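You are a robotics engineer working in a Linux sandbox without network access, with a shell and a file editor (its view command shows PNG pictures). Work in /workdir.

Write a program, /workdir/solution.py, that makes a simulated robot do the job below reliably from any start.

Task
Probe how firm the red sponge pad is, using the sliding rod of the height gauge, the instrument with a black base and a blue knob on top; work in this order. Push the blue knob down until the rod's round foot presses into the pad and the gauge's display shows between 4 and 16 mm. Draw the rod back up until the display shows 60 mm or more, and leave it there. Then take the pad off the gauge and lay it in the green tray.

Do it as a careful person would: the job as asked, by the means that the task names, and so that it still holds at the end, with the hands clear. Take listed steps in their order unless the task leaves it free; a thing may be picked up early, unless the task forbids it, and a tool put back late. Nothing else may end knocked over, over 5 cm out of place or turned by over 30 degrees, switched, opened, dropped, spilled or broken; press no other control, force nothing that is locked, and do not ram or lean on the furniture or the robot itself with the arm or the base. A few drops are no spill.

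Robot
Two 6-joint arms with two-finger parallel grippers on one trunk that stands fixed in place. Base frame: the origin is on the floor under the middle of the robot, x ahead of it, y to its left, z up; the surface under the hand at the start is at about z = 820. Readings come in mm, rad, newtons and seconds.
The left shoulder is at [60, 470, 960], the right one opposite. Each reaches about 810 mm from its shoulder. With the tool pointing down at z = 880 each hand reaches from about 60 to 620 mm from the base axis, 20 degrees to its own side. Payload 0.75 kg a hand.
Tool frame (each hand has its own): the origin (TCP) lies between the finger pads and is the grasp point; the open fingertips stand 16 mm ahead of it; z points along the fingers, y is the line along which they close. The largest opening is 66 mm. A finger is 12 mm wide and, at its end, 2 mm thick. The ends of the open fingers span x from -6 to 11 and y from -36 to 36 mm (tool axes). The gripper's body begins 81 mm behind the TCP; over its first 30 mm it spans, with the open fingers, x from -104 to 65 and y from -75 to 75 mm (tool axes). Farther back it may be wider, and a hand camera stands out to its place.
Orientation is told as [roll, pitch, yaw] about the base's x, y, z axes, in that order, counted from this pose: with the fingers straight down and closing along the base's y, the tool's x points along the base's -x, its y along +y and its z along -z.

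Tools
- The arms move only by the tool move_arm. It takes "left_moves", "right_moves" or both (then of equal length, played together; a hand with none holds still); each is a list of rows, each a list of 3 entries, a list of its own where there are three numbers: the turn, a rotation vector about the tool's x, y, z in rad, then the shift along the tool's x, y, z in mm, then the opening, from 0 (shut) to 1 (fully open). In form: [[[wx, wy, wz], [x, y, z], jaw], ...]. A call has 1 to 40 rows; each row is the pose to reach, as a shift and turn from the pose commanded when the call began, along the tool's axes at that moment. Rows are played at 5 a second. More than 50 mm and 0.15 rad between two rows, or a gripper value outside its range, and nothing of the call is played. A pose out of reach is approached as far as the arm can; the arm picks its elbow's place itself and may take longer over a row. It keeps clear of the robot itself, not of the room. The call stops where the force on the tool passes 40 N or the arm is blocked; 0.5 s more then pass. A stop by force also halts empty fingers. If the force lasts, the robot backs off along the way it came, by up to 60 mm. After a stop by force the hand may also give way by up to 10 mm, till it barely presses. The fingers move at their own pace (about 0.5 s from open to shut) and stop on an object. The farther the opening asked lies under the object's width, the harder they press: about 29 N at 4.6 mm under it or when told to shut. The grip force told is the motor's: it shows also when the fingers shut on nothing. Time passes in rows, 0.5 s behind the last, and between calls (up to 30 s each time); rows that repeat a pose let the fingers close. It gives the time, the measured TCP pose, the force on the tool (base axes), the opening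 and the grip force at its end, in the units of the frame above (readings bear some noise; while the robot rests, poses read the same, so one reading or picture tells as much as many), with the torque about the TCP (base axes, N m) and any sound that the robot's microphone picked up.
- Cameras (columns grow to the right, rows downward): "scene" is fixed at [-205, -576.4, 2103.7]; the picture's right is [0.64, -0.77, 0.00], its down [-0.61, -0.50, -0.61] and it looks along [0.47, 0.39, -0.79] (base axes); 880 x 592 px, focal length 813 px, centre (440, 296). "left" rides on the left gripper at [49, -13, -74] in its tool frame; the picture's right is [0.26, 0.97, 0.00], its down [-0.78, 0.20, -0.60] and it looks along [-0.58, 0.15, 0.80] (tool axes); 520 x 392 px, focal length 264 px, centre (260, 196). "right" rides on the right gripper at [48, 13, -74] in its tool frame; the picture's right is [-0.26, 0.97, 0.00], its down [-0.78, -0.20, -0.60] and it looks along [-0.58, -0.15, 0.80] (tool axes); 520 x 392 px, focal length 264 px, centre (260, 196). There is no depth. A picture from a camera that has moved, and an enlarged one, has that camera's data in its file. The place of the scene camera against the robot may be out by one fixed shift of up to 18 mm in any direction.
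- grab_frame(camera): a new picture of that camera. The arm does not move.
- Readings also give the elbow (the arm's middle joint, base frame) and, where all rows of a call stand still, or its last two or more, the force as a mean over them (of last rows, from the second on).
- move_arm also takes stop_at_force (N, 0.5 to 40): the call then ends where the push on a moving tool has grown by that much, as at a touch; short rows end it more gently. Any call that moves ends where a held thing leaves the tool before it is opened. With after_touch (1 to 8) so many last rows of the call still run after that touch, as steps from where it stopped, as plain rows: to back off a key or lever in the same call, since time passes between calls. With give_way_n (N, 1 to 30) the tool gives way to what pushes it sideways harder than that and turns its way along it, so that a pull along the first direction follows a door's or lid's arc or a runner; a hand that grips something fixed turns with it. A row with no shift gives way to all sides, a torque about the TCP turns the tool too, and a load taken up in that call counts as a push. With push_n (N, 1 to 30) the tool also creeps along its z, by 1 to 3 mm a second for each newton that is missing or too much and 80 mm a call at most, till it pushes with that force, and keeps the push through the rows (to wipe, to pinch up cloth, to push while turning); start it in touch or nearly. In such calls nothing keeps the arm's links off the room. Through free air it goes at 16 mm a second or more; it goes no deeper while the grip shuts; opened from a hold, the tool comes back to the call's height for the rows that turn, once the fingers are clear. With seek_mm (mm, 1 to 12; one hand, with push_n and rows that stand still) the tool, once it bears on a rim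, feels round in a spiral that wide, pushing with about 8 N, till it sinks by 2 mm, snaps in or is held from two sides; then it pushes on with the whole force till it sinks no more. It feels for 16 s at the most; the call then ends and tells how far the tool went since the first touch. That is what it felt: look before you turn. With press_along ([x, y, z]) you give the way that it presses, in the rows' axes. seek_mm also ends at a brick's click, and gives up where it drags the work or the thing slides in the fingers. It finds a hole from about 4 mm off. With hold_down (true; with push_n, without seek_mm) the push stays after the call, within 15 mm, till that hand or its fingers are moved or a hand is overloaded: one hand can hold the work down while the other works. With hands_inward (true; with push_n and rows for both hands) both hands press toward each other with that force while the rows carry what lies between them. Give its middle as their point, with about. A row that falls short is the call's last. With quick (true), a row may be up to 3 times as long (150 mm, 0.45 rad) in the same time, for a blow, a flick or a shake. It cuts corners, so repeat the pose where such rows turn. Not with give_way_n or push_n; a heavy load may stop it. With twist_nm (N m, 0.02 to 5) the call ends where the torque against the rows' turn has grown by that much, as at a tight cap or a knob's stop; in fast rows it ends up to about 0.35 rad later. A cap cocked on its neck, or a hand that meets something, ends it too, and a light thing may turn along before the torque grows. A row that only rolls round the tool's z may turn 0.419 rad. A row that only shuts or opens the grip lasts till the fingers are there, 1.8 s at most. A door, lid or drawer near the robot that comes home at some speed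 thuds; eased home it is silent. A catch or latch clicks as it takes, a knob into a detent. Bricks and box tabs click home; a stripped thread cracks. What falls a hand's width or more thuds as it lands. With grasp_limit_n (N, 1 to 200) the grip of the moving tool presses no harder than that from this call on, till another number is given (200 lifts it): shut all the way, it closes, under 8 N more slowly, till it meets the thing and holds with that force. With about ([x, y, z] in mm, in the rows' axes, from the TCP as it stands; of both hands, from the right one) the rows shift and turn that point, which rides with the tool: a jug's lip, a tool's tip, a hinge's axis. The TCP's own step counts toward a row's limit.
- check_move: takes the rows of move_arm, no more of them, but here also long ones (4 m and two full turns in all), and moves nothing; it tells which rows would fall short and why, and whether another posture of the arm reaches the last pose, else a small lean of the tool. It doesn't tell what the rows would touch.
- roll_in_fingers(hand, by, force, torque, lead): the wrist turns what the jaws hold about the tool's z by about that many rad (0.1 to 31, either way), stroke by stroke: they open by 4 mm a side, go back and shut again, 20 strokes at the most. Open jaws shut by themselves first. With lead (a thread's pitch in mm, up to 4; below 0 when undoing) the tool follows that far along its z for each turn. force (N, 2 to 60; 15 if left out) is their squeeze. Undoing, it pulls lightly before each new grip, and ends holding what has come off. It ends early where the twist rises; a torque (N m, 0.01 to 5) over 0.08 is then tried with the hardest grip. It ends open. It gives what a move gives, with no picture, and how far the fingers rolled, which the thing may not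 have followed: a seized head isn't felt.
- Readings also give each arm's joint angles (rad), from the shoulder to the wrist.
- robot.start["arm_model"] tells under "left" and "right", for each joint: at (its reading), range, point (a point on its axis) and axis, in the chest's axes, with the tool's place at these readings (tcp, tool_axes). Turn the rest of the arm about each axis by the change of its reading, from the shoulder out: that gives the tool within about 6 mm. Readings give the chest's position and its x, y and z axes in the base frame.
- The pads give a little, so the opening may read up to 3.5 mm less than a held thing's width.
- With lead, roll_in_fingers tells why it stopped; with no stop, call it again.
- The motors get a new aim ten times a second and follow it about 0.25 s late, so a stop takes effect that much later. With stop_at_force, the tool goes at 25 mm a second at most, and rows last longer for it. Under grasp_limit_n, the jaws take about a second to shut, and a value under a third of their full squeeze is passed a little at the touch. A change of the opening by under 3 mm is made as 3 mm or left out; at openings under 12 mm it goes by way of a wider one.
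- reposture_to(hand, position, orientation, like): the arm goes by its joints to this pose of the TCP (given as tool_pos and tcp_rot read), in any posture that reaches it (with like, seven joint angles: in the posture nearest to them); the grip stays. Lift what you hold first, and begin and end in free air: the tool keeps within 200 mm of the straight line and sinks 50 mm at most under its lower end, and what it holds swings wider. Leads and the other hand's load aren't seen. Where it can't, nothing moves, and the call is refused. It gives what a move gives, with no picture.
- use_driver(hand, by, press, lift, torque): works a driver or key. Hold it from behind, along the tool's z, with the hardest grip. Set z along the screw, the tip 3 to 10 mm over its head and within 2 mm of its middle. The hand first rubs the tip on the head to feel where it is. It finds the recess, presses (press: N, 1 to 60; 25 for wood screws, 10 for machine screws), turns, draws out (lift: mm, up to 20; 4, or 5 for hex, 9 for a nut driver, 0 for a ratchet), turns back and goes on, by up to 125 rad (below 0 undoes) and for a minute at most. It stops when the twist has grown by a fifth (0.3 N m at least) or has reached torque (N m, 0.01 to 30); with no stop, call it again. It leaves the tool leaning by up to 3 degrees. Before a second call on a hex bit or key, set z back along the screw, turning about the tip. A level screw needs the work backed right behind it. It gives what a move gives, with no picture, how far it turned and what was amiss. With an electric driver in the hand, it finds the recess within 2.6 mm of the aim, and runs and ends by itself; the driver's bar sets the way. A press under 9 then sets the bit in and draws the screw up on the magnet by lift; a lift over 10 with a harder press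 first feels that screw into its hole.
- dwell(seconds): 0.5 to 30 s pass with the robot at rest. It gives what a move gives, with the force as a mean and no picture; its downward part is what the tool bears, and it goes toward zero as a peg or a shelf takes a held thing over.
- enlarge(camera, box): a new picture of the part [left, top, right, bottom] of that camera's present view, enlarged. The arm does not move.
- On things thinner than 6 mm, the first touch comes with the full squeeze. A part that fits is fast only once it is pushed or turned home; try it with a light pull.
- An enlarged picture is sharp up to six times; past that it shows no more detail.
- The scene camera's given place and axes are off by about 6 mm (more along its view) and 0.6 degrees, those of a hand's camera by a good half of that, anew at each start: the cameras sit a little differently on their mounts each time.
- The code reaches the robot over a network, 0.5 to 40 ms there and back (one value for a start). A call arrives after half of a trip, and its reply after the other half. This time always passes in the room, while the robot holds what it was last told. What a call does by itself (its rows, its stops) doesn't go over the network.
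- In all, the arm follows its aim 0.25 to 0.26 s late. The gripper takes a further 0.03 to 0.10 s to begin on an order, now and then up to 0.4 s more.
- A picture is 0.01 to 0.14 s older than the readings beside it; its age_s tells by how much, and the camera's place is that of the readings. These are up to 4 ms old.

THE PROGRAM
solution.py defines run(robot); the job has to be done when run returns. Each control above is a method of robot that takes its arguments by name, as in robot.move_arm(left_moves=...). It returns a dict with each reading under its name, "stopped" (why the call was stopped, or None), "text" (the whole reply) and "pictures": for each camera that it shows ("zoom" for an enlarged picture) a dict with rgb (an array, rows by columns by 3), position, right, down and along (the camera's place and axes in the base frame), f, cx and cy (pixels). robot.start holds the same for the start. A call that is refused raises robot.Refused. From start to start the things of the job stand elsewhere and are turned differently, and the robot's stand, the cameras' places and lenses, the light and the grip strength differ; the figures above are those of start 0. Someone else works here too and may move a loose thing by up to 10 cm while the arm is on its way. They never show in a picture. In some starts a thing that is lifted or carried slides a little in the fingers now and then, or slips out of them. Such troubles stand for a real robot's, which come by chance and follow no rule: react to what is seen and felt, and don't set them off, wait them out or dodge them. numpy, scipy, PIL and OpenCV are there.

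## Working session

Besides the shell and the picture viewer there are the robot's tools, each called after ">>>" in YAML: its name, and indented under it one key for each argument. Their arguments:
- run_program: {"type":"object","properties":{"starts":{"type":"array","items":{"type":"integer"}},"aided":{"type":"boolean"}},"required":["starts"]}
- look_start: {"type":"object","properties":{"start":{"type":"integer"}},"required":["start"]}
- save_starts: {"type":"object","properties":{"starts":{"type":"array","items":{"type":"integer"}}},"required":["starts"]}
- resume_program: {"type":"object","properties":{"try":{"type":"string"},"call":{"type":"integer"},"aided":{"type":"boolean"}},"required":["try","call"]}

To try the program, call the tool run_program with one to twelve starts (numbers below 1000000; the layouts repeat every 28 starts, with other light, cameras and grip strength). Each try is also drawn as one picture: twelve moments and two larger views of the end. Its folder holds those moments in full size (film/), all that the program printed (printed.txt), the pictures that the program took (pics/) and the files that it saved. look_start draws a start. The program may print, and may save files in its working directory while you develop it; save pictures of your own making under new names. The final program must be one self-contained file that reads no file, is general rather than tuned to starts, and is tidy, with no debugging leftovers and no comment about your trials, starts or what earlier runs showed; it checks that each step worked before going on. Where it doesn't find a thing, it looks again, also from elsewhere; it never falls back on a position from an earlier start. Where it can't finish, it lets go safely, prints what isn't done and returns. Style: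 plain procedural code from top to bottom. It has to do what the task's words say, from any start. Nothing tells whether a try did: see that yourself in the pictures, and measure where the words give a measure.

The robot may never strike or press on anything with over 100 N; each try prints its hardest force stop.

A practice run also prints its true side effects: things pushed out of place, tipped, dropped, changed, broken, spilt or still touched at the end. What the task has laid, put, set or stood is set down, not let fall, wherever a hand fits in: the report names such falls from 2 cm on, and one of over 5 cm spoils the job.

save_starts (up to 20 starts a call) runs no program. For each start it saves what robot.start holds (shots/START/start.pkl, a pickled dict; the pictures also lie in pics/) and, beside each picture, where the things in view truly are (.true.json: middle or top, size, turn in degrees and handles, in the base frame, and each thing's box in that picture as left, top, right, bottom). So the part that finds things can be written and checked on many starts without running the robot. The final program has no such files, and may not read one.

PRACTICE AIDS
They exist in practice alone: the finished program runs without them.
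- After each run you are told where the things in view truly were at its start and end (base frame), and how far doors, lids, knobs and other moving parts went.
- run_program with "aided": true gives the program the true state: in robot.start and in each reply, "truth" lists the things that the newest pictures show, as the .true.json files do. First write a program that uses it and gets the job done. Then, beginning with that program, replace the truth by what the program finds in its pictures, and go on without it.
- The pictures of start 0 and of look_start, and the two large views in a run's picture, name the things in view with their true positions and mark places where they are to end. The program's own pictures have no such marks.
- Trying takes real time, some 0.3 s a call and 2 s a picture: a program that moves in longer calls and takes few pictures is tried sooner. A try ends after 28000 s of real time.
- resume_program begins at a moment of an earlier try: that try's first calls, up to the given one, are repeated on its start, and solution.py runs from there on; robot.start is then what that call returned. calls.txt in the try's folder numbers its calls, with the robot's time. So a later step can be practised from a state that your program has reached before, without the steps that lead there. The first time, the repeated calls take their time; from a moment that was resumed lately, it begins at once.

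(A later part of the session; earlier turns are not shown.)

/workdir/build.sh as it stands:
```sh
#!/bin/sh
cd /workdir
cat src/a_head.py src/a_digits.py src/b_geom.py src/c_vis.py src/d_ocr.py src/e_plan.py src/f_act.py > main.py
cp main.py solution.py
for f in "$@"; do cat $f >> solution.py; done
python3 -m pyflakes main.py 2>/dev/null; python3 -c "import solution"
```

View /workdir/runs/026_start0/film.png

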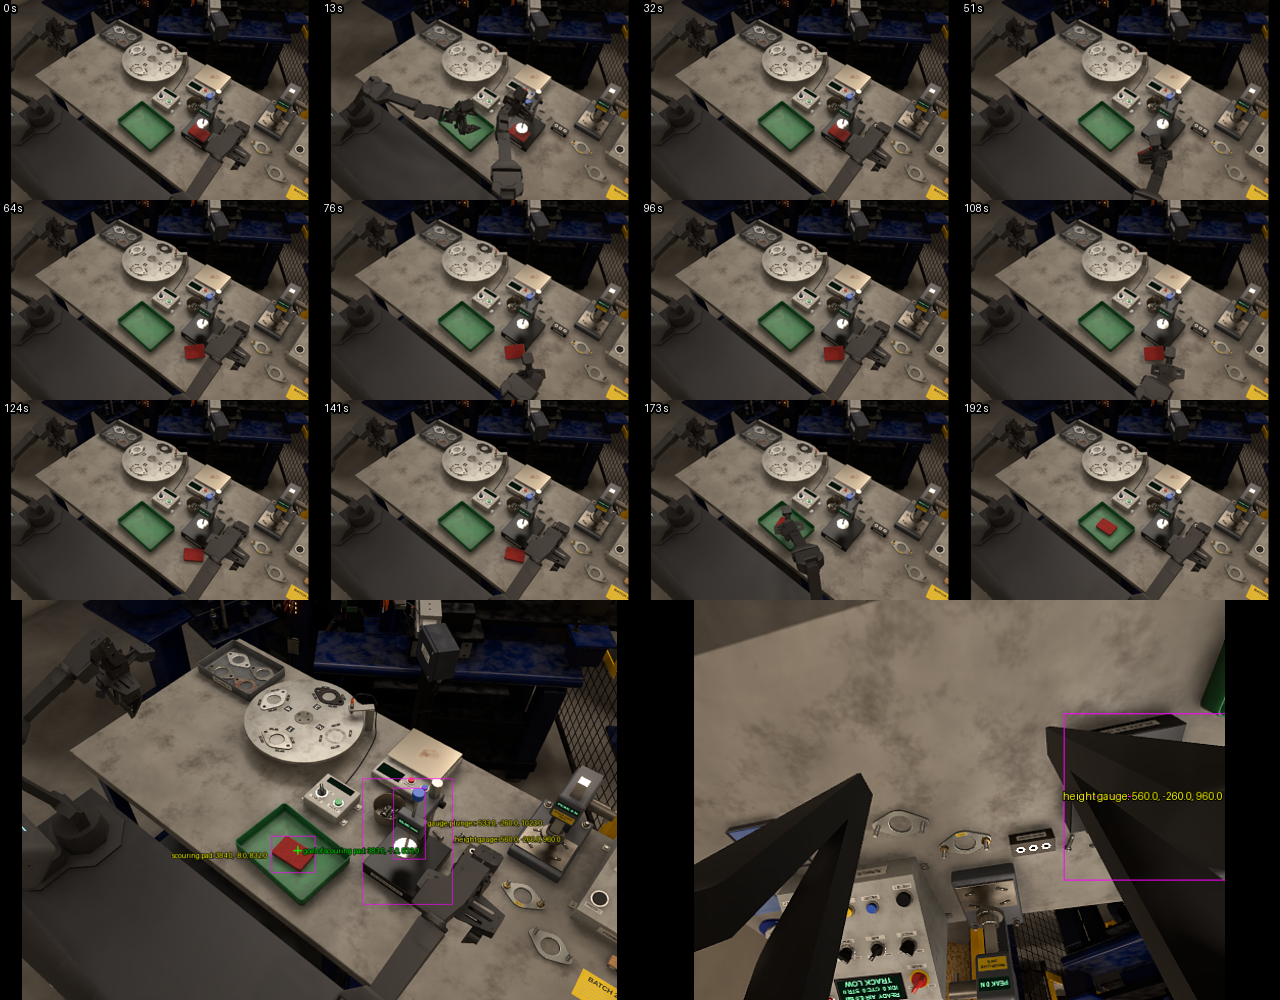

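```bash
cd /workdir; ./build.sh; cmp main.py solution.py && wc -l solution.py; awk 'length>120{print FILENAME": "FNR": "length}' solution.py; python3 -m pyflakes solution.py; grep -n -i "truth\|open(\|debug\|trial\|start [0-9]\|TODO" solution.py; python3 - <<'E'
import ast,re
src=open('/workdir/solution.py').read(); t=ast.parse(src)
names=[n.name for n in t.body if isinstance(n,(ast.FunctionDef,ast.ClassDef))]
for n in t.body:
    if isinstance(n,ast.Assign):
        names+=[x.id for tg in n.targets for x in ast.walk(tg) if isinstance(x,ast.Name)]
print([n for n in names if len(re.findall(r'\b'+n+r'\b',src))<2])
for f in [n for n in ast.walk(t) if isinstance(n,ast.FunctionDef)]:
    used={x.id for x in ast.walk(f) if isinstance(x,ast.Name) and isinstance(x.ctx,ast.Load)}
    un=[a.arg for a in f.args.args if a.arg not in used and a.arg!='_']+[x.id for x in ast.walk(f) if isinstance(x,ast.Name) and isinstance(x.ctx,ast.Store) and x.id not in used and x.id!='_']
    if un: print(f.name,un)
E
sed -n 1,90p solution.py
```

```text
1135 solution.py
['is_same_place', 'run']
"""Probe the red sponge pad with the height gauge, then lay the pad in the green tray.

Lengths are in mm and angles in degrees. A pose is a pair (position, 3x3 matrix of axes).
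The scene camera tells roughly where things are; the hands' own cameras guide the last stretch.
"""
import itertools
import re
from types import SimpleNamespace

import cv2
import numpy as np
from scipy.ndimage import map_coordinates
from scipy.optimize import least_squares
from scipy.spatial.transform import Rotation

TABLE_Z = 820.0
UP = np.array([0.0, 0.0, 1.0])

# The pad and the tray, each about its own middle. A box is its lowest and its highest corner.
PAD = np.array([99.0, 67.0, 16.0])
TRAY = np.array([260.0, 190.0, 40.0])
TRAY_INSIDE, TRAY_FLOOR = np.array([122.0, 87.0]), 3.0
TRAY_OUTSIDE = np.array([-TRAY / 2, TRAY / 2])
TRAY_BOXES = np.array([
    [[122, -95, -20], [130, 95, 20]], [[-130, -95, -20], [-122, 95, 20]],
    [[-130, 87, -20], [130, 95, 20]], [[-130, -95, -20], [130, -87, 20]]])

# The gauge, from the table under its rod, with x from the display to the column.
KNOB = np.array([28.0, 28.0, 17.0])
KNOB_AT_ZERO, ROD_TRAVEL = 259.3, 70.0
DISPLAY = np.array([-15.0, 0.0, 215.0])
PAD_SEAT = np.array([-20.0, 0.0, 48.0])
GAUGE_BOXES = np.array([
    [[-68, -80, 0], [122, 80, 40]], [[-30, -30, 100], [30, 30, 120]], [[-15, -36, 188], [15, 36, 242]],
    [[-14, -14, 120], [14, 14, 340]], [[15, -25, 40], [115, 25, 280]]])

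# The robot. The fingers' outlines and the balls that fill half an open hand are in tool axes.
SHOULDERS = {'right': np.array([60.0, -470.0, 960.0]), 'left': np.array([60.0, 470.0, 960.0])}
ARM_LINK, WRIST_REACH = 303.0, 585.0
WRIST = np.array([0.0, 0.0, -200.0])
FINGERTIP = np.array([3.5, 0.0, 16.5])
FINGER_OUTLINES = np.array([
    [[15.4, -33, -5.7], [8.6, -33, 16.5], [-1.7, -33, 16.5], [-5.5, -33, -1.2]],
    [[14.2, 33, 1.7], [8.8, 33, 16.6], [-1.6, 33, 16.7], [-3.3, 33, -4.0]]])
HAND_BALLS = np.array([
    [3.5, 33, 12, 5], [4, 35, -4, 9], [5, 38, -25, 12], [5, 42, -52, 16], [0, 55, -96, 22],
    [0, 15, -100, 35], [47, 13, -84, 20], [-55, 0, -106, 26], [-92, 10, -97, 14], [0, 0, -170, 45],
    [0, 0, -215, 70]])

# The pad is as wide as the open jaws, so it is pinched across a corner.
PINCH_DEPTH, PINCH_HEIGHT, PINCH_JAW = 29.0, -4.5, 0.5
LEAST_HOLD = 0.8  # newtons
OVERHANG = 86.0  # how far the pinched pad reaches beyond the fingertips
# Places on the fingertips' way to a pinch, as distances behind it and above it.
HOVER, FIRST_LOOK, CLOSE_LOOKS, LAST_STRETCH = (95, 120), (62, 70), [(36, 42), (22, 22)], [(12, 8), (-2, 5)]
# Heights of the carried pad under the gauge's foot and elsewhere, and its way in front of the gauge.
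UNDER_FOOT_Z, CARRY_Z = TABLE_Z + 76, TABLE_Z + 145
GATE = np.array([-140.0, 0.0, 100.0])
# A pad that leans on the tray's rim or the gauge's base is swept off, just above these equally high edges.
EDGE_HEIGHT = 40.0
SWEEP_Z, SWEEP_JAW = TABLE_Z + EDGE_HEIGHT + 7, 0.3

# The display's digits 0 to 9, in four shades.
DIGIT_ROWS = """
    .-+##+-. .-+##-.. .-+##+-. .-+##+-. ....+#+. -######- ..++#+-. +######+ .-+##++. .-+##+-.
    -+#####- -+###-.. -######- -######- ...+##+. +##++++- .+#####- +######+ -##++##- -######-
    -#+--+#+ +++##-.. +#+--+#+ +#+--+#+ ..-###+. +#+..... -##--++- .-.--+#+ +#+..+#+ +#+--+#+
    +#+..-#+ -.-##-.. ---..-#+ ---..+#+ ..+#+#+. +#+..... +#+..... ....-#+- +#+..+#+ ##-..+#+
    ##-..-## ..-##-.. .....+#+ ...--+#- .-#+-#+. +#++#+-. +#++++-. ....+#-. -##--+#- ##-..+##
    ##-..-## ..-##-.. ....+##- ..-###+. .++.-#+. +######- #######- ...-#+.. .+####+. +#+--###
    ##-..-## ..-##-.. ..-+##-. ..-+##+- -#-.-#+. +++--+#+ ##+--+#+ ...##-.. -+#++##- -#######
    ##-..-#+ ..-##-.. .-+#+-.. ....-+#+ ##--+#+- .....-## ##-..-## ..-#+... +#+..+#+ .-++--#+
    +#-..+#+ ..-##-.. .+#+-... -+-..-## ######## --...-## +#+..-## ..+#+... ##-..-## .....+#+
    +#+--+#- ..-##-.. +##----- +#+..+## ---++#+- +#+--+#+ +#+--+#+ .-##-... +#+..+#+ -+-.-##-
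    -#####+. +++###++ #######+ +######+ ....-#+. +######- -######- .-##-... +##++##+ +#####+.
    .-+##+-. ++##+##+ ++##+#++ .++##++. ....-#+. .++#++-. .-+##+-. .-#+.... .-+##+-. .+###+-."""
DIGITS = np.reshape(['.-+#'.index(shade) for shade in ''.join(DIGIT_ROWS.split())], (12, 10, 8)).swapaxes(0, 1)


class Trouble(Exception):
    """A step did not work out."""


# ---------------------------------------------------------------- geometry

def unit(v):
    return np.asarray(v, float) / np.linalg.norm(v)
def turn(axis, degrees):
python3.13: No module named pyflakes
```

>>> run_program:
  starts: [11200,22401,33602,44803,56004,67205,78406,89607,100808,112009,123210,134411]

```text
start 11200: the program ran to its end; ended at 128 s after 114 calls; force stops 0; side effects: none; picture: runs/027_start11200/film.png
truly, at the start (base frame, mm): gauge plunger middle [533.0, -260.0, 1026.0], slid to 1.3 (shut 0.0, open 70.0); scouring pad middle [513.0, -260.0, 868.0]; green tray top [386.0, -3.0, 823.0], turned 85.0 degrees; height gauge middle [560.0, -260.0, 960.0], turned -90.0 degrees
truly, at the end (base frame, mm): gauge plunger middle [533.0, -260.0, 1026.0], slid to 1.3 (shut 0.0, open 70.0); scouring pad middle [513.0, -260.0, 868.0]; green tray top [386.0, -3.0, 823.0], turned 85.0 degrees; height gauge middle [560.0, -260.0, 960.0], turned -90.0 degrees
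truly, parts that move: gauge plunger slides from 0 (shut) to 70 (open) mm: 1.3 at the start, 1.3 to 1.3 on the way, 1.3 at the end
Trying to press the rod into the pad: the height gauge is not to be seen.
Trying to press the rod into the pad: the height gauge is not to be seen.
Trying to press the rod into the pad: the height gauge is not to be seen.
Trying to press the rod into the pad: the height gauge is not to be seen.
Trying to press the rod into the pad: the height gauge is not to be seen.
Trying to press the rod into the pad: the height gauge is not to be seen.
Not done: press the rod into the pad; draw the rod back up; lay the pad in the tray; see that the rod is still up; take the hands clear.

start 22401: the program ran to its end; ended at 111 s after 107 calls; force stops 0; side effects: none; picture: runs/027_start22401/film.png
truly, at the start (base frame, mm): gauge plunger middle [533.0, -210.0, 1026.0], slid to 1.3 (shut 0.0, open 70.0); scouring pad middle [513.0, -210.0, 868.0]; green tray top [357.0, 209.0, 823.0], turned -8.0 degrees; green tray middle [357.0, 209.0, 840.0], turned -8.0 degrees
truly, at the end (base frame, mm): gauge plunger middle [533.0, -209.0, 1025.0], slid to 2.6 (shut 0.0, open 70.0); scouring pad middle [391.0, 216.0, 832.0]; green tray top [354.0, 212.0, 823.0], turned -7.0 degrees; green tray middle [354.0, 212.0, 840.0], turned -7.0 degrees; steel flange middle [637.0, 325.0, 891.0], turned -90.0 degrees
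truly, parts that move: gauge plunger slides from 0 (shut) to 70 (open) mm: 1.3 at the start, 1.3 to 57.2 on the way, 2.6 at the end; round table index button slides from 0 (shut) to 4 (open) mm: -0 at the start, -0 to -0 on the way, -0 at the end; round table power switch turns from 0 (shut) to 90 (open) degrees: 0 at the start, 0 to 0 on the way, 0 at the end; scale power button slides from 0 (shut) to 4 (open) mm: -0 at the start, -0 to -0 on the way, -0 at the end; small round table turns from 0 (shut) to 360 (open) degrees: -0 at the start, -0 to -0 on the way, -0 at the end
Rod pressed down: the display shows 12.8 mm.
The rod is up: the display shows 67.5 mm.
The pad lies in the tray.
The rod is up: the display shows 67.4 mm.
Done.

start 33602: the program ran to its end; ended at 82 s after 80 calls; force stops 0; side effects: none; picture: runs/027_start33602/film.png
truly, at the start (base frame, mm): gauge plunger middle [533.0, -210.0, 1026.0], slid to 1.3 (shut 0.0, open 70.0); scouring pad middle [513.0, -210.0, 868.0]; green tray top [329.0, 198.0, 823.0], turned -88.0 degrees; green tray middle [329.0, 198.0, 840.0], turned -88.0 degrees
truly, at the end (base frame, mm): gauge plunger middle [533.0, -209.0, 1022.0], slid to 5.1 (shut 0.0, open 70.0); scouring pad middle [317.0, 224.0, 832.0]; green tray top [329.0, 197.0, 823.0], turned -88.0 degrees; green tray middle [329.0, 197.0, 840.0], turned -88.0 degrees; steel flange middle [637.0, 325.0, 891.0], turned -90.0 degrees
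truly, parts that move: gauge plunger slides from 0 (shut) to 70 (open) mm: 1.3 at the start, 1.3 to 57 on the way, 5.1 at the end; round table index button slides from 0 (shut) to 4 (open) mm: -0 at the start, -0 to -0 on the way, -0 at the end; round table power switch turns from 0 (shut) to 90 (open) degrees: 0 at the start, 0 to 0 on the way, 0 at the end
Rod pressed down: the display shows 13.0 mm.
The rod is up: the display shows 65.1 mm.
The pad lies in the tray.
The rod is up: the display shows 64.9 mm.
Done.

start 44803: the program ran to its end; ended at 126 s after 117 calls; force stops 0; side effects: none; picture: runs/027_start44803/film.png
truly, at the start (base frame, mm): gauge plunger middle [583.0, -210.0, 1026.0], slid to 1.3 (shut 0.0, open 70.0); scouring pad middle [563.0, -210.0, 868.0]; green tray top [424.0, 207.0, 823.0], turned 45.0 degrees; green tray middle [424.0, 207.0, 840.0], turned 45.0 degrees
truly, at the end (base frame, mm): gauge plunger middle [583.0, -210.0, 1025.0], slid to 2.4 (shut 0.0, open 70.0); scouring pad middle [412.0, 203.0, 832.0]; green tray top [422.0, 209.0, 823.0], turned 45.0 degrees; green tray middle [422.0, 209.0, 840.0], turned 45.0 degrees
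truly, parts that move: gauge plunger slides from 0 (shut) to 70 (open) mm: 1.3 at the start, 1.3 to 56.8 on the way, 2.4 at the end; round table index button slides from 0 (shut) to 4 (open) mm: -0 at the start, -0 to -0 on the way, -0 at the end; round table power switch turns from 0 (shut) to 90 (open) degrees: 0 at the start, 0 to 0 on the way, 0 at the end; scale power button slides from 0 (shut) to 4 (open) mm: -0 at the start, -0 to -0 on the way, -0 at the end; small round table turns from 0 (shut) to 360 (open) degrees: -0 at the start, -0 to -0 on the way, -0 at the end
Rod pressed down: the display shows 13.2 mm.
The rod is up: the display shows 67.8 mm.
The pad lies in the tray.
The rod is up: the display shows 67.6 mm.
Done.

start 56004: the program ran to its end; ended at 92 s after 87 calls; force stops 0; side effects: none; picture: runs/027_start56004/film.png
truly, at the start (base frame, mm): gauge plunger middle [533.0, -210.0, 1026.0], slid to 1.3 (shut 0.0, open 70.0); scouring pad middle [513.0, -210.0, 868.0]; green tray top [411.0, 120.0, 823.0], turned -94.0 degrees
truly, at the end (base frame, mm): gauge plunger middle [533.0, -210.0, 1021.0], slid to 6.2 (shut 0.0, open 70.0); scouring pad middle [414.0, 178.0, 832.0]; green tray top [411.0, 120.0, 823.0], turned -94.0 degrees; steel flange middle [637.0, 325.0, 891.0], turned -90.0 degrees
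truly, parts that move: gauge plunger slides from 0 (shut) to 70 (open) mm: 1.3 at the start, 1.3 to 57.7 on the way, 6.2 at the end; round table index button slides from 0 (shut) to 4 (open) mm: -0 at the start, -0 to -0 on the way, -0 at the end; round table power switch turns from 0 (shut) to 90 (open) degrees: 0 at the start, 0 to 0 on the way, 0 at the end; small round table turns from 0 (shut) to 360 (open) degrees: -0 at the start, -0 to -0 on the way, -0 at the end
Rod pressed down: the display shows 12.3 mm.
The rod is up: the display shows 63.9 mm.
The pad lies in the tray.
The rod is up: the display shows 63.8 mm.
Done.

start 67205: the program ran to its end; ended at 265 s after 227 calls; force stops 0; side effects: none; picture: runs/027_start67205/film.png
truly, at the start (base frame, mm): gauge plunger middle [533.0, -210.0, 1026.0], slid to 1.3 (shut 0.0, open 70.0); scouring pad middle [513.0, -210.0, 868.0]; green tray top [373.0, 121.0, 823.0], turned -23.0 degrees
truly, at the end (base frame, mm): gauge plunger middle [533.0, -209.0, 1024.0], slid to 3.9 (shut 0.0, open 70.0); scouring pad middle [325.0, 159.0, 832.0]; green tray top [331.0, 126.0, 823.0], turned -24.0 degrees
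truly, parts that move: gauge plunger slides from 0 (shut) to 70 (open) mm: 1.3 at the start, 1.3 to 57.5 on the way, 3.9 at the end; round table index button slides from 0 (shut) to 4 (open) mm: -0 at the start, -0 to -0 on the way, -0 at the end; round table power switch turns from 0 (shut) to 90 (open) degrees: 0 at the start, 0 to 0 on the way, 0 at the end
Rod pressed down: the display shows 12.5 mm.
The rod is up: the display shows 66.3 mm.
Trying to lay the pad in the tray: the pad is not in the fingers.
Trying to lay the pad in the tray: there is no place within reach for the pad.
Trying to lay the pad in the tray: there is no place within reach for the pad.
Trying to lay the pad in the tray: there is no place within reach for the pad.
Trying to lay the pad in the tray: there is no place within reach for the pad.
Trying to lay the pad in the tray: there is no place within reach for the pad.
Not done: lay the pad in the tray; see that the rod is still up; take the hands clear.

start 78406: the program ran to its end; ended at 85 s after 79 calls; force stops 0; side effects: none; picture: runs/027_start78406/film.png
truly, at the start (base frame, mm): gauge plunger middle [533.0, -260.0, 1026.0], slid to 1.3 (shut 0.0, open 70.0); scouring pad middle [513.0, -260.0, 868.0]; green tray top [324.0, 99.0, 823.0], turned -75.0 degrees; height gauge middle [560.0, -260.0, 960.0], turned -90.0 degrees
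truly, at the end (base frame, mm): gauge plunger middle [533.0, -260.0, 1024.0], slid to 3.6 (shut 0.0, open 70.0); scouring pad middle [321.0, 135.0, 832.0]; green tray top [324.0, 99.0, 823.0], turned -75.0 degrees; height gauge middle [560.0, -260.0, 960.0], turned -90.0 degrees
truly, parts that move: gauge plunger slides from 0 (shut) to 70 (open) mm: 1.3 at the start, 1.3 to 57.1 on the way, 3.6 at the end; round table index button slides from 0 (shut) to 4 (open) mm: -0 at the start, -0 to -0 on the way, -0 at the end; round table power switch turns from 0 (shut) to 90 (open) degrees: 0 at the start, 0 to 0 on the way, 0 at the end
Rod pressed down: the display shows 12.9 mm.
The rod is up: the display shows 66.6 mm.
The pad lies in the tray.
The rod is up: the display shows 66.4 mm.
Done.

start 89607: the program ran to its end; ended at 77 s after 75 calls; force stops 0; side effects: none; picture: runs/027_start89607/film.png
truly, at the start (base frame, mm): gauge plunger middle [533.0, -260.0, 1026.0], slid to 1.3 (shut 0.0, open 70.0); scouring pad middle [513.0, -260.0, 868.0]; green tray top [368.0, 33.0, 823.0], turned -14.0 degrees; height gauge middle [560.0, -260.0, 960.0], turned -90.0 degrees
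truly, at the end (base frame, mm): gauge plunger middle [533.0, -260.0, 1024.0], slid to 3.7 (shut 0.0, open 70.0); scouring pad middle [327.0, 34.0, 832.0]; green tray top [368.0, 33.0, 823.0], turned -14.0 degrees; height gauge middle [560.0, -260.0, 960.0], turned -90.0 degrees
truly, parts that move: gauge plunger slides from 0 (shut) to 70 (open) mm: 1.3 at the start, 1.3 to 56.7 on the way, 3.7 at the end; round table index button slides from 0 (shut) to 4 (open) mm: -0 at the start, -0 to -0 on the way, -0 at the end; round table power switch turns from 0 (shut) to 90 (open) degrees: 0 at the start, 0 to 0 on the way, 0 at the end
Rod pressed down: the display shows 13.3 mm.
The rod is up: the display shows 66.5 mm.
The pad lies in the tray.
The rod is up: the display shows 66.3 mm.
Done.

start 100808: the program ran to its end; ended at 79 s after 76 calls; force stops 0; side effects: none; picture: runs/027_start100808/film.png
truly, at the start (base frame, mm): gauge plunger middle [583.0, -210.0, 1026.0], slid to 1.3 (shut 0.0, open 70.0); scouring pad middle [563.0, -210.0, 868.0]; green tray top [399.0, 48.0, 823.0], turned 139.0 degrees
truly, at the end (base frame, mm): gauge plunger middle [583.0, -210.0, 1025.0], slid to 2.3 (shut 0.0, open 70.0); scouring pad middle [390.0, 54.0, 832.0]; green tray top [398.0, 47.0, 823.0], turned 139.0 degrees
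truly, parts that move: gauge plunger slides from 0 (shut) to 70 (open) mm: 1.3 at the start, 1.3 to 56.6 on the way, 2.3 at the end; round table index button slides from 0 (shut) to 4 (open) mm: -0 at the start, -0 to -0 on the way, -0 at the end; round table power switch turns from 0 (shut) to 90 (open) degrees: 0 at the start, 0 to 0 on the way, 0 at the end
Rod pressed down: the display shows 13.4 mm.
The rod is up: the display shows 67.9 mm.
The pad lies in the tray.
The rod is up: the display shows 67.7 mm.
Done.

start 112009: the program ran to its end; ended at 81 s after 77 calls; force stops 0; side effects: none; picture: runs/027_start112009/film.png
truly, at the start (base frame, mm): gauge plunger middle [533.0, -210.0, 1026.0], slid to 1.3 (shut 0.0, open 70.0); scouring pad middle [513.0, -210.0, 868.0]; green tray top [386.0, 190.0, 823.0], turned 22.0 degrees; green tray middle [386.0, 190.0, 840.0], turned 22.0 degrees
truly, at the end (base frame, mm): gauge plunger middle [533.0, -209.0, 1024.0], slid to 3.4 (shut 0.0, open 70.0); scouring pad middle [336.0, 181.0, 832.0]; green tray top [387.0, 192.0, 823.0], turned 22.0 degrees; green tray middle [387.0, 192.0, 840.0], turned 22.0 degrees; steel flange middle [637.0, 325.0, 891.0], turned -90.0 degrees
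truly, parts that move: gauge plunger slides from 0 (shut) to 70 (open) mm: 1.3 at the start, 1.3 to 57 on the way, 3.4 at the end; round table index button slides from 0 (shut) to 4 (open) mm: -0 at the start, -0 to -0 on the way, -0 at the end; round table power switch turns from 0 (shut) to 90 (open) degrees: 0 at the start, 0 to 0 on the way, 0 at the end
Rod pressed down: the display shows 13.0 mm.
The rod is up: the display shows 66.8 mm.
The pad lies in the tray.
The rod is up: the display shows 66.6 mm.
Done.

start 123210: the program ran to its end; ended at 112 s after 108 calls; force stops 0; side effects: none; picture: runs/027_start123210/film.png
truly, at the start (base frame, mm): gauge plunger middle [533.0, -210.0, 1026.0], slid to 1.3 (shut 0.0, open 70.0); scouring pad middle [513.0, -210.0, 868.0]; green tray top [430.0, 202.0, 823.0], turned -108.0 degrees; green tray middle [430.0, 202.0, 840.0], turned -108.0 degrees
truly, at the end (base frame, mm): gauge plunger middle [533.0, -209.0, 1023.0], slid to 4.1 (shut 0.0, open 70.0); scouring pad middle [425.0, 173.0, 832.0]; green tray top [427.0, 204.0, 823.0], turned -108.0 degrees; green tray middle [427.0, 204.0, 840.0], turned -108.0 degrees; steel flange middle [637.0, 325.0, 891.0], turned -90.0 degrees
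truly, parts that move: gauge plunger slides from 0 (shut) to 70 (open) mm: 1.3 at the start, 1.3 to 57.5 on the way, 4.1 at the end; round table index button slides from 0 (shut) to 4 (open) mm: -0 at the start, -0 to -0 on the way, -0 at the end; round table power switch turns from 0 (shut) to 90 (open) degrees: 0 at the start, 0 to 0 on the way, 0 at the end; small round table turns from 0 (shut) to 360 (open) degrees: -0 at the start, -0 to -0 on the way, -0 at the end
Rod pressed down: the display shows 12.5 mm.
The rod is up: the display shows 66.1 mm.
The pad lies in the tray.
The rod is up: the display shows 65.9 mm.
Done.

start 134411: the program ran to its end; ended at 77 s after 75 calls; force stops 0; side effects: none; picture: runs/027_start134411/film.png
truly, at the start (base frame, mm): gauge plunger middle [533.0, -210.0, 1026.0], slid to 1.3 (shut 0.0, open 70.0); scouring pad middle [513.0, -210.0, 868.0]; green tray top [379.0, 108.0, 823.0], turned 77.0 degrees
truly, at the end (base frame, mm): gauge plunger middle [533.0, -209.0, 1023.0], slid to 4.8 (shut 0.0, open 70.0); scouring pad middle [384.0, 138.0, 832.0]; green tray top [379.0, 108.0, 823.0], turned 77.0 degrees; steel flange middle [637.0, 325.0, 891.0], turned -90.0 degrees
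truly, parts that move: gauge plunger slides from 0 (shut) to 70 (open) mm: 1.3 at the start, 1.3 to 57.5 on the way, 4.8 at the end; round table index button slides from 0 (shut) to 4 (open) mm: -0 at the start, -0 to -0 on the way, -0 at the end; round table power switch turns from 0 (shut) to 90 (open) degrees: 0 at the start, 0 to 0 on the way, 0 at the end
Rod pressed down: the display shows 12.5 mm.
The rod is up: the display shows 65.3 mm.
The pad lies in the tray.
The rod is up: the display shows 65.2 mm.
Done.
```

View /workdir/runs/027_start11200/film.png

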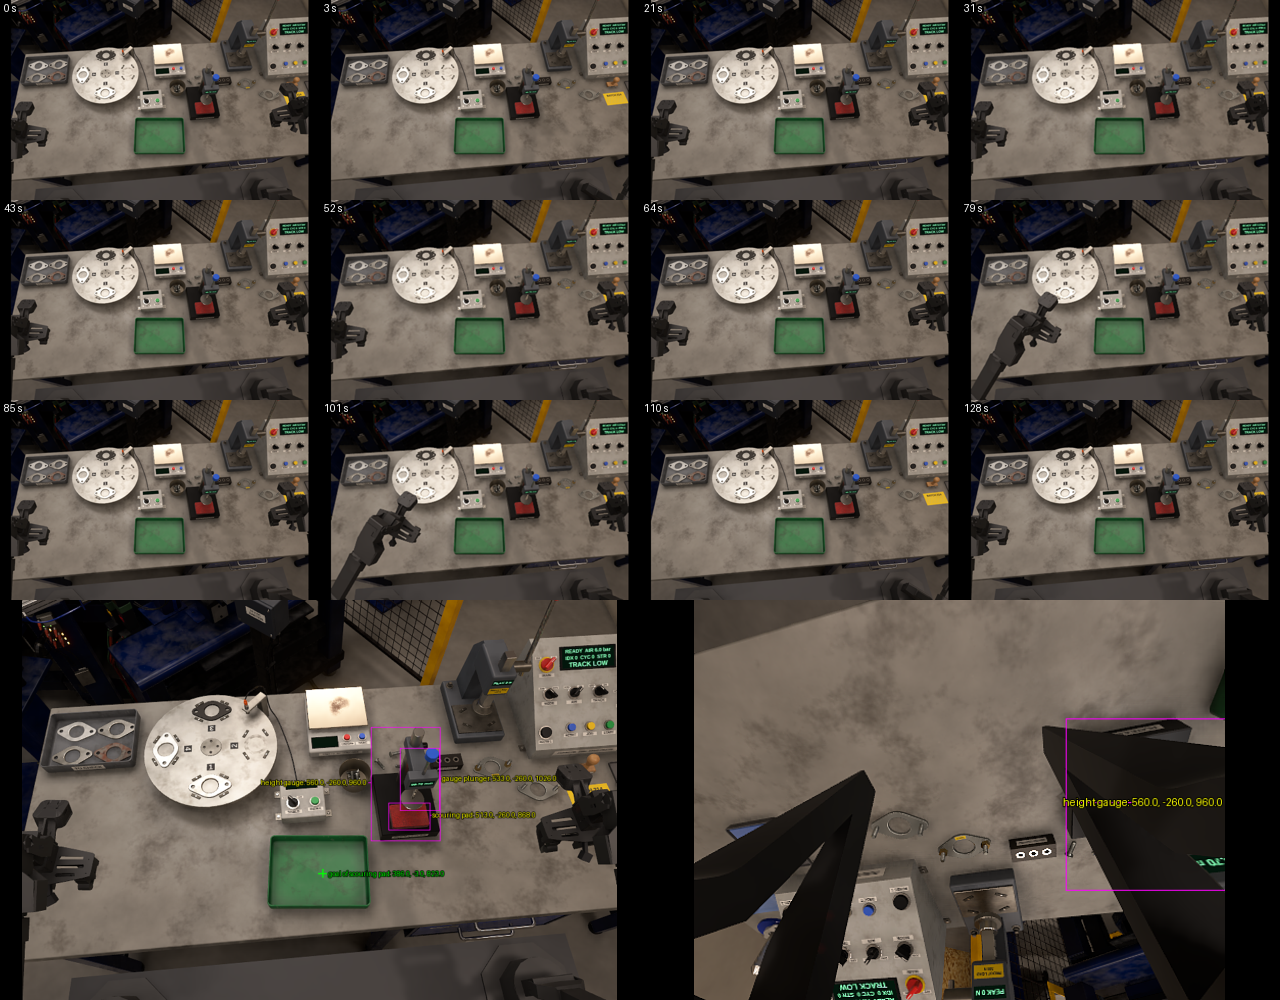

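View /workdir/runs/027_start67205/film.png

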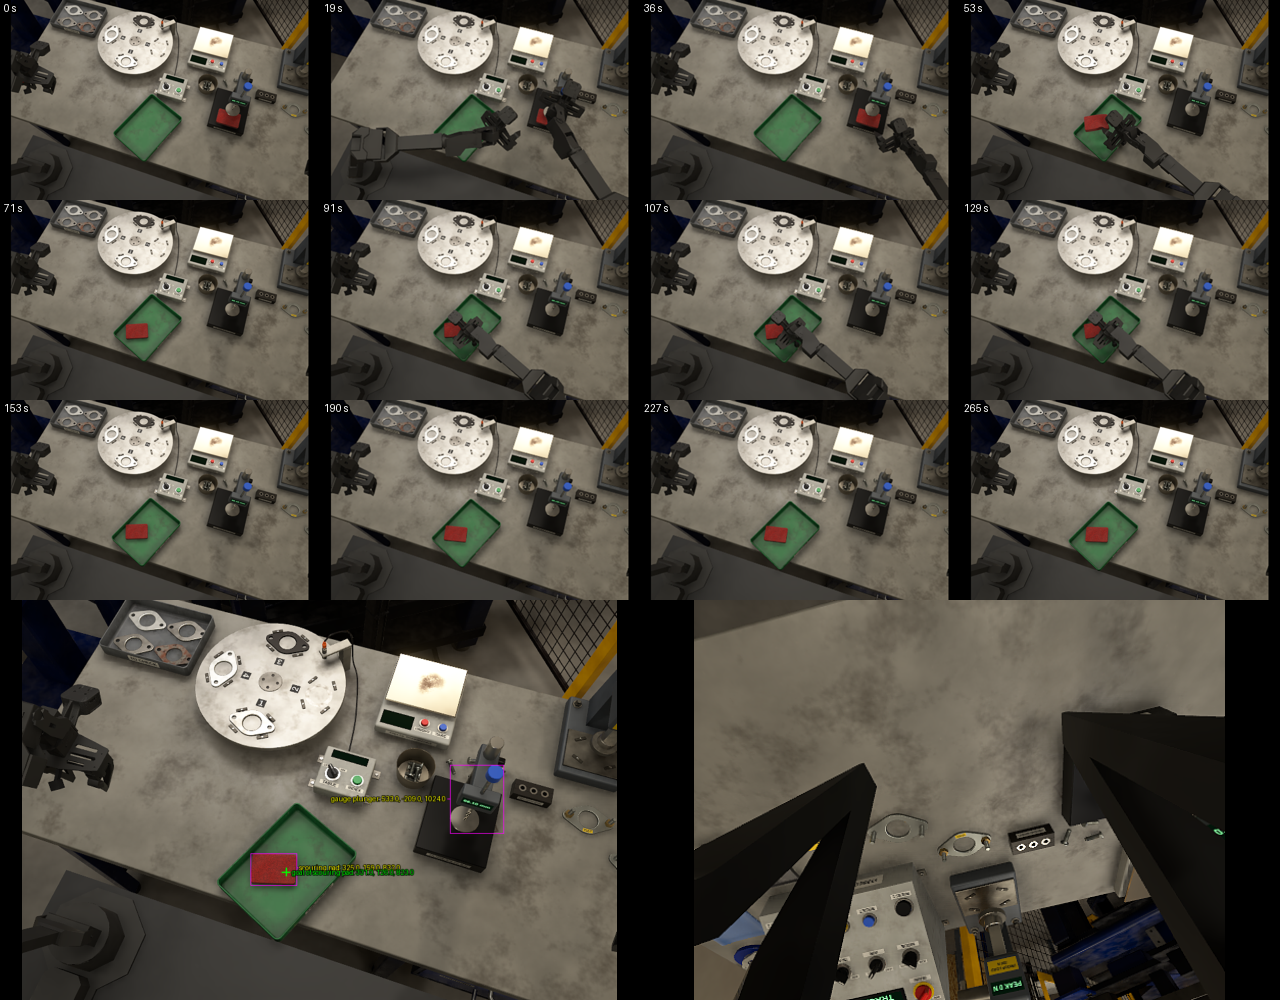

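```bash
cd /workdir; ls runs/027_start11200 runs/027_start11200/pics | head -40; ls runs/027_start67205/pics; sed -n 1,12p runs/027_start67205/calls.txt | cut -c1-250; ls shots | wc -l; ls shots | tr '\n' ' '
```

```text
runs/027_start11200:
calls.txt
film
film.png
pics
printed.txt
solution.py

runs/027_start11200/pics:
000_left.json
000_left.png
000_right.json
000_right.png
000_scene.json
000_scene.png
001_scene.json
001_scene.png
002_scene.json
002_scene.png
005_scene.json
005_scene.png
009_right.json
009_right.png
013_right.json
013_right.png
017_left.json
017_left.png
020_left.json
020_left.png
023_scene.json
023_scene.png
024_scene.json
024_scene.png
027_scene.json
027_scene.png
031_right.json
031_right.png
035_right.json
035_right.png
039_left.json
000_left.json
000_left.png
000_right.json
000_right.png
000_scene.json
000_scene.png
001_scene.json
001_scene.png
003_zoom.json
003_zoom.png
006_right.json
006_right.png
008_right.json
008_right.png
010_right.json
010_right.png
015_zoom.json
015_zoom.png
017_zoom.json
017_zoom.png
019_zoom.json
019_zoom.png
021_zoom.json
021_zoom.png
023_zoom.json
023_zoom.png
026_zoom.json
026_zoom.png
028_zoom.json
028_zoom.png
030_zoom.json
030_zoom.png
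035_zoom.json
035_zoom.png
039_scene.json
039_scene.png
042_right.json
042_right.png
045_right.json
045_right.png
047_right.json
047_right.png
059_right.json
059_right.png
063_scene.json
063_scene.png
064_right.json
064_right.png
081_scene.json
081_scene.png
085_right.json
085_right.png
087_scene.json
087_scene.png
091_right.json
091_right.png
093_right.json
093_right.png
095_right.json
095_right.png
103_right.json
103_right.png
123_scene.json
123_scene.png
126_right.json
126_right.png
129_right.json
129_right.png
131_right.json
131_right.png
140_right.json
140_right.png
159_scene.json
159_scene.png
162_right.json
162_right.png
164_right.json
164_right.png
166_right.json
166_right.png
176_right.json
176_right.png
194_scene.json
194_scene.png
197_right.json
197_right.png
199_right.json
199_right.png
201_right.json
201_right.png
210_right.json
210_right.png
228_scene.json
228_scene.png
231_right.json
231_right.png
233_right.json
233_right.png
235_right.json
235_right.png
244_right.json
244_right.png
1 0.3 s grab_frame
2 4.0 s move_arm
3 4.0 s enlarge
4 6.4 s move_arm
5 6.4 s grab_frame
6 7.3 s move_arm
7 7.3 s grab_frame
8 8.1 s move_arm
9 8.2 s grab_frame
10 9.2 s move_arm
11 10.9 s move_arm
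12 12.7 s move_arm
40
0 1 10 11 12 13 14 15 16 17 18 19 2 20 21 22 23 24 25 26 27 28 29 3 30 31 32 33 34 35 36 37 38 39 4 5 6 7 8 9 
```

View /workdir/runs/027_start11200/pics/001_scene.png

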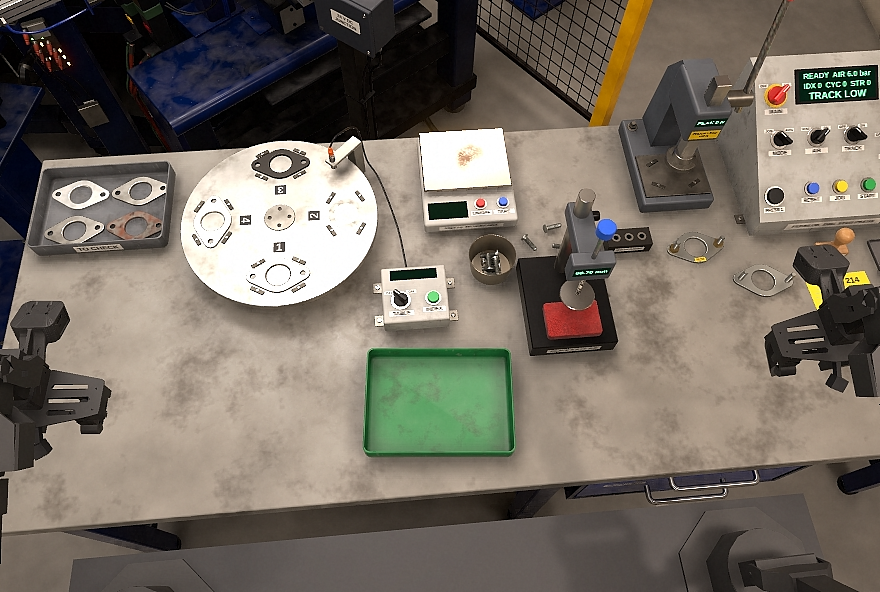

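```bash
cd /workdir; cat dev/pics.py; cat runs/027_start11200/pics/001_scene.json; sed -n 55,125p runs/027_start67205/calls.txt | tr '\n' ';'
```

```text
import pickle,sys,numpy as np,cv2
def tiles(run,ns):
    L=pickle.load(open(f'/workdir/runs/{run}/log.pkl','rb'))
    out=[]
    for name,n,a,k,r,t in L:
        if name=='hand_picture' and n in ns:
            im=np.ascontiguousarray(np.uint8(255*(r['rgb'][::-1,::-1]/255.)**.7))
            cv2.putText(im,f'{run} {n}',(4,14),0,.5,(255,255,0)); out.append(im)
    return out
if __name__=='__main__':
    T=[]
    for spec in sys.argv[2:]:
        run,ns=spec.split(':'); T+=tiles(run,eval('['+ns+']'))
    c=int(sys.argv[1])
    while len(T)%c: T.append(0*T[0])
    M=np.vstack([np.hstack(T[i:i+c]) for i in range(0,len(T),c)])
    s=min(1,1900/M.shape[1]); cv2.imwrite('/tmp/m.png',cv2.resize(M[...,::-1],None,fx=s,fy=s,interpolation=cv2.INTER_AREA))
{"position": [32.5, 34.3, 1984.6], "right": [-0.088, -0.9961, 0.0], "down": [-0.8942, 0.079, -0.4407], "along": [0.439, -0.0388, -0.8976], "f": 660.9, "cx": 440.0, "cy": 296.0, "age_s": 0.095}55 53.3 s grab_frame;56 54.6 s move_arm;57 55.6 s move_arm;58 56.3 s move_arm;59 58.4 s move_arm;60 59.1 s move_arm;61 60.2 s move_arm;62 61.6 s move_arm;63 63.1 s move_arm;64 64.8 s move_arm;65 65.8 s move_arm;66 66.7 s move_arm;67 67.9 s move_arm;68 71.4 s move_arm;69 71.5 s grab_frame;70 75.5 s move_arm;71 76.5 s move_arm;72 76.5 s grab_frame;73 80.4 s move_arm;74 80.4 s grab_frame;75 84.5 s move_arm;76 85.4 s move_arm;77 85.5 s grab_frame;78 86.7 s move_arm;79 86.7 s grab_frame;80 87.8 s move_arm;81 87.8 s grab_frame;82 88.8 s move_arm;83 89.8 s move_arm;84 91.5 s move_arm;85 93.0 s move_arm;86 94.7 s move_arm;87 96.5 s move_arm;88 96.5 s grab_frame;89 99.1 s move_arm;90 100.0 s move_arm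;91 101.8 s move_arm;92 103.5 s move_arm;93 104.2 s move_arm;94 105.0 s move_arm;95 105.7 s move_arm;96 106.5 s move_arm;97 107.2 s move_arm;98 107.9 s move_arm;99 108.7 s move_arm;100 110.2 s move_arm;101 111.2 s move_arm;102 112.3 s move_arm;103 115.8 s move_arm;104 115.9 s grab_frame;105 119.8 s move_arm;106 120.7 s move_arm;107 120.7 s grab_frame;108 122.0 s move_arm;109 122.1 s grab_frame;110 123.1 s move_arm;111 123.2 s grab_frame;112 124.2 s move_arm;113 125.1 s move_arm;114 126.8 s move_arm;115 128.9 s move_arm;116 130.4 s move_arm;117 132.3 s move_arm;118 133.3 s move_arm;119 133.3 s grab_frame;120 136.1 s move_arm;121 137.0 s move_arm;122 138.8 s move_arm;123 140.5 s move_arm;124 141.2 s move_arm;125 142.0 s move_arm;
```

>>> save_starts:
  starts: [11200,1001,1102,1203,1304,1405,1506,1607,1708,1809,1910,2011,2112,2213,2314,2415,2516,2617,2718,2819]

```text
shots/11200: start.pkl, pics/000_scene.true.json, pics/000_right.true.json, pics/000_left.true.json
shots/1001: start.pkl, pics/000_scene.true.json, pics/000_right.true.json, pics/000_left.true.json
shots/1102: start.pkl, pics/000_scene.true.json, pics/000_right.true.json, pics/000_left.true.json
shots/1203: start.pkl, pics/000_scene.true.json, pics/000_right.true.json, pics/000_left.true.json
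shots/1304: start.pkl, pics/000_scene.true.json, pics/000_right.true.json, pics/000_left.true.json
shots/1405: start.pkl, pics/000_scene.true.json, pics/000_right.true.json, pics/000_left.true.json
shots/1506: start.pkl, pics/000_scene.true.json, pics/000_right.true.json, pics/000_left.true.json
shots/1607: start.pkl, pics/000_scene.true.json, pics/000_right.true.json, pics/000_left.true.json
shots/1708: start.pkl, pics/000_scene.true.json, pics/000_right.true.json, pics/000_left.true.json
shots/1809: start.pkl, pics/000_scene.true.json, pics/000_right.true.json, pics/000_left.true.json
shots/1910: start.pkl, pics/000_scene.true.json, pics/000_right.true.json, pics/000_left.true.json
shots/2011: start.pkl, pics/000_scene.true.json, pics/000_right.true.json, pics/000_left.true.json
shots/2112: start.pkl, pics/000_scene.true.json, pics/000_right.true.json, pics/000_left.true.json
shots/2213: start.pkl, pics/000_scene.true.json, pics/000_right.true.json, pics/000_left.true.json
shots/2314: start.pkl, pics/000_scene.true.json, pics/000_right.true.json, pics/000_left.true.json
shots/2415: start.pkl, pics/000_scene.true.json, pics/000_right.true.json, pics/000_left.true.json
shots/2516: start.pkl, pics/000_scene.true.json, pics/000_right.true.json, pics/000_left.true.json
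shots/2617: start.pkl, pics/000_scene.true.json, pics/000_right.true.json, pics/000_left.true.json
shots/2718: start.pkl, pics/000_scene.true.json, pics/000_right.true.json, pics/000_left.true.json
shots/2819: start.pkl, pics/000_scene.true.json, pics/000_right.true.json, pics/000_left.true.json
```

>>> save_starts:
  starts: [3000,3101,3202,3303,3404,3505,3606,3707,3808,3909,4010,4111,4212,4313,4414,4515,4616,4717,4818,4919]

```text
shots/3000: start.pkl, pics/000_scene.true.json, pics/000_right.true.json, pics/000_left.true.json
shots/3101: start.pkl, pics/000_scene.true.json, pics/000_right.true.json, pics/000_left.true.json
shots/3202: start.pkl, pics/000_scene.true.json, pics/000_right.true.json, pics/000_left.true.json
shots/3303: start.pkl, pics/000_scene.true.json, pics/000_right.true.json, pics/000_left.true.json
shots/3404: start.pkl, pics/000_scene.true.json, pics/000_right.true.json, pics/000_left.true.json
shots/3505: start.pkl, pics/000_scene.true.json, pics/000_right.true.json, pics/000_left.true.json
shots/3606: start.pkl, pics/000_scene.true.json, pics/000_right.true.json, pics/000_left.true.json
shots/3707: start.pkl, pics/000_scene.true.json, pics/000_right.true.json, pics/000_left.true.json
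shots/3808: start.pkl, pics/000_scene.true.json, pics/000_right.true.json, pics/000_left.true.json
shots/3909: start.pkl, pics/000_scene.true.json, pics/000_right.true.json, pics/000_left.true.json
shots/4010: start.pkl, pics/000_scene.true.json, pics/000_right.true.json, pics/000_left.true.json
shots/4111: start.pkl, pics/000_scene.true.json, pics/000_right.true.json, pics/000_left.true.json
shots/4212: start.pkl, pics/000_scene.true.json, pics/000_right.true.json, pics/000_left.true.json
shots/4313: start.pkl, pics/000_scene.true.json, pics/000_right.true.json, pics/000_left.true.json
shots/4414: start.pkl, pics/000_scene.true.json, pics/000_right.true.json, pics/000_left.true.json
shots/4515: start.pkl, pics/000_scene.true.json, pics/000_right.true.json, pics/000_left.true.json
shots/4616: start.pkl, pics/000_scene.true.json, pics/000_right.true.json, pics/000_left.true.json
shots/4717: start.pkl, pics/000_scene.true.json, pics/000_right.true.json, pics/000_left.true.json
shots/4818: start.pkl, pics/000_scene.true.json, pics/000_right.true.json, pics/000_left.true.json
shots/4919: start.pkl, pics/000_scene.true.json, pics/000_right.true.json, pics/000_left.true.json
```

>>> save_starts:
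  starts: [5020,5121,5222,5323,5424,5525,5626,5727,5828,5929,6030,6131,6232,6333,6434,6535,6636,6737,6838,6939]

```text
shots/5020: start.pkl, pics/000_scene.true.json, pics/000_right.true.json, pics/000_left.true.json
shots/5121: start.pkl, pics/000_scene.true.json, pics/000_right.true.json, pics/000_left.true.json
shots/5222: start.pkl, pics/000_scene.true.json, pics/000_right.true.json, pics/000_left.true.json
shots/5323: start.pkl, pics/000_scene.true.json, pics/000_right.true.json, pics/000_left.true.json
shots/5424: start.pkl, pics/000_scene.true.json, pics/000_right.true.json, pics/000_left.true.json
shots/5525: start.pkl, pics/000_scene.true.json, pics/000_right.true.json, pics/000_left.true.json
shots/5626: start.pkl, pics/000_scene.true.json, pics/000_right.true.json, pics/000_left.true.json
shots/5727: start.pkl, pics/000_scene.true.json, pics/000_right.true.json, pics/000_left.true.json
shots/5828: start.pkl, pics/000_scene.true.json, pics/000_right.true.json, pics/000_left.true.json
shots/5929: start.pkl, pics/000_scene.true.json, pics/000_right.true.json, pics/000_left.true.json
shots/6030: start.pkl, pics/000_scene.true.json, pics/000_right.true.json, pics/000_left.true.json
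shots/6131: start.pkl, pics/000_scene.true.json, pics/000_right.true.json, pics/000_left.true.json
shots/6232: start.pkl, pics/000_scene.true.json, pics/000_right.true.json, pics/000_left.true.json
shots/6333: start.pkl, pics/000_scene.true.json, pics/000_right.true.json, pics/000_left.true.json
shots/6434: start.pkl, pics/000_scene.true.json, pics/000_right.true.json, pics/000_left.true.json
shots/6535: start.pkl, pics/000_scene.true.json, pics/000_right.true.json, pics/000_left.true.json
shots/6636: start.pkl, pics/000_scene.true.json, pics/000_right.true.json, pics/000_left.true.json
shots/6737: start.pkl, pics/000_scene.true.json, pics/000_right.true.json, pics/000_left.true.json
shots/6838: start.pkl, pics/000_scene.true.json, pics/000_right.true.json, pics/000_left.true.json
shots/6939: start.pkl, pics/000_scene.true.json, pics/000_right.true.json, pics/000_left.true.json
```

>>> save_starts:
  starts: [7040,7141,7242,7343,7444,7545,7646,7747,7848,7949,8050,8151,8252,8353,8454,8555,8656,8757,8858,8959]

```text
shots/7040: start.pkl, pics/000_scene.true.json, pics/000_right.true.json, pics/000_left.true.json
shots/7141: start.pkl, pics/000_scene.true.json, pics/000_right.true.json, pics/000_left.true.json
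shots/7242: start.pkl, pics/000_scene.true.json, pics/000_right.true.json, pics/000_left.true.json
shots/7343: start.pkl, pics/000_scene.true.json, pics/000_right.true.json, pics/000_left.true.json
shots/7444: start.pkl, pics/000_scene.true.json, pics/000_right.true.json, pics/000_left.true.json
shots/7545: start.pkl, pics/000_scene.true.json, pics/000_right.true.json, pics/000_left.true.json
shots/7646: start.pkl, pics/000_scene.true.json, pics/000_right.true.json, pics/000_left.true.json
shots/7747: start.pkl, pics/000_scene.true.json, pics/000_right.true.json, pics/000_left.true.json
shots/7848: start.pkl, pics/000_scene.true.json, pics/000_right.true.json, pics/000_left.true.json
shots/7949: start.pkl, pics/000_scene.true.json, pics/000_right.true.json, pics/000_left.true.json
shots/8050: start.pkl, pics/000_scene.true.json, pics/000_right.true.json, pics/000_left.true.json
shots/8151: start.pkl, pics/000_scene.true.json, pics/000_right.true.json, pics/000_left.true.json
shots/8252: start.pkl, pics/000_scene.true.json, pics/000_right.true.json, pics/000_left.true.json
shots/8353: start.pkl, pics/000_scene.true.json, pics/000_right.true.json, pics/000_left.true.json
shots/8454: start.pkl, pics/000_scene.true.json, pics/000_right.true.json, pics/000_left.true.json
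shots/8555: start.pkl, pics/000_scene.true.json, pics/000_right.true.json, pics/000_left.true.json
shots/8656: start.pkl, pics/000_scene.true.json, pics/000_right.true.json, pics/000_left.true.json
shots/8757: start.pkl, pics/000_scene.true.json, pics/000_right.true.json, pics/000_left.true.json
shots/8858: start.pkl, pics/000_scene.true.json, pics/000_right.true.json, pics/000_left.true.json
shots/8959: start.pkl, pics/000_scene.true.json, pics/000_right.true.json, pics/000_left.true.json
```

>>> save_starts:
  starts: [9060,9161,9262,9363,9464,9565,9666,9767,9868,9969,10070,10171,10272,10373,10474,10575,10676,10777,10878,10979]

```text
shots/9060: start.pkl, pics/000_scene.true.json, pics/000_right.true.json, pics/000_left.true.json
shots/9161: start.pkl, pics/000_scene.true.json, pics/000_right.true.json, pics/000_left.true.json
shots/9262: start.pkl, pics/000_scene.true.json, pics/000_right.true.json, pics/000_left.true.json
shots/9363: start.pkl, pics/000_scene.true.json, pics/000_right.true.json, pics/000_left.true.json
shots/9464: start.pkl, pics/000_scene.true.json, pics/000_right.true.json, pics/000_left.true.json
shots/9565: start.pkl, pics/000_scene.true.json, pics/000_right.true.json, pics/000_left.true.json
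shots/9666: start.pkl, pics/000_scene.true.json, pics/000_right.true.json, pics/000_left.true.json
shots/9767: start.pkl, pics/000_scene.true.json, pics/000_right.true.json, pics/000_left.true.json
shots/9868: start.pkl, pics/000_scene.true.json, pics/000_right.true.json, pics/000_left.true.json
shots/9969: start.pkl, pics/000_scene.true.json, pics/000_right.true.json, pics/000_left.true.json
shots/10070: start.pkl, pics/000_scene.true.json, pics/000_right.true.json, pics/000_left.true.json
shots/10171: start.pkl, pics/000_scene.true.json, pics/000_right.true.json, pics/000_left.true.json
shots/10272: start.pkl, pics/000_scene.true.json, pics/000_right.true.json, pics/000_left.true.json
shots/10373: start.pkl, pics/000_scene.true.json, pics/000_right.true.json, pics/000_left.true.json
shots/10474: start.pkl, pics/000_scene.true.json, pics/000_right.true.json, pics/000_left.true.json
shots/10575: start.pkl, pics/000_scene.true.json, pics/000_right.true.json, pics/000_left.true.json
shots/10676: start.pkl, pics/000_scene.true.json, pics/000_right.true.json, pics/000_left.true.json
shots/10777: start.pkl, pics/000_scene.true.json, pics/000_right.true.json, pics/000_left.true.json
shots/10878: start.pkl, pics/000_scene.true.json, pics/000_right.true.json, pics/000_left.true.json
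shots/10979: start.pkl, pics/000_scene.true.json, pics/000_right.true.json, pics/000_left.true.json
```

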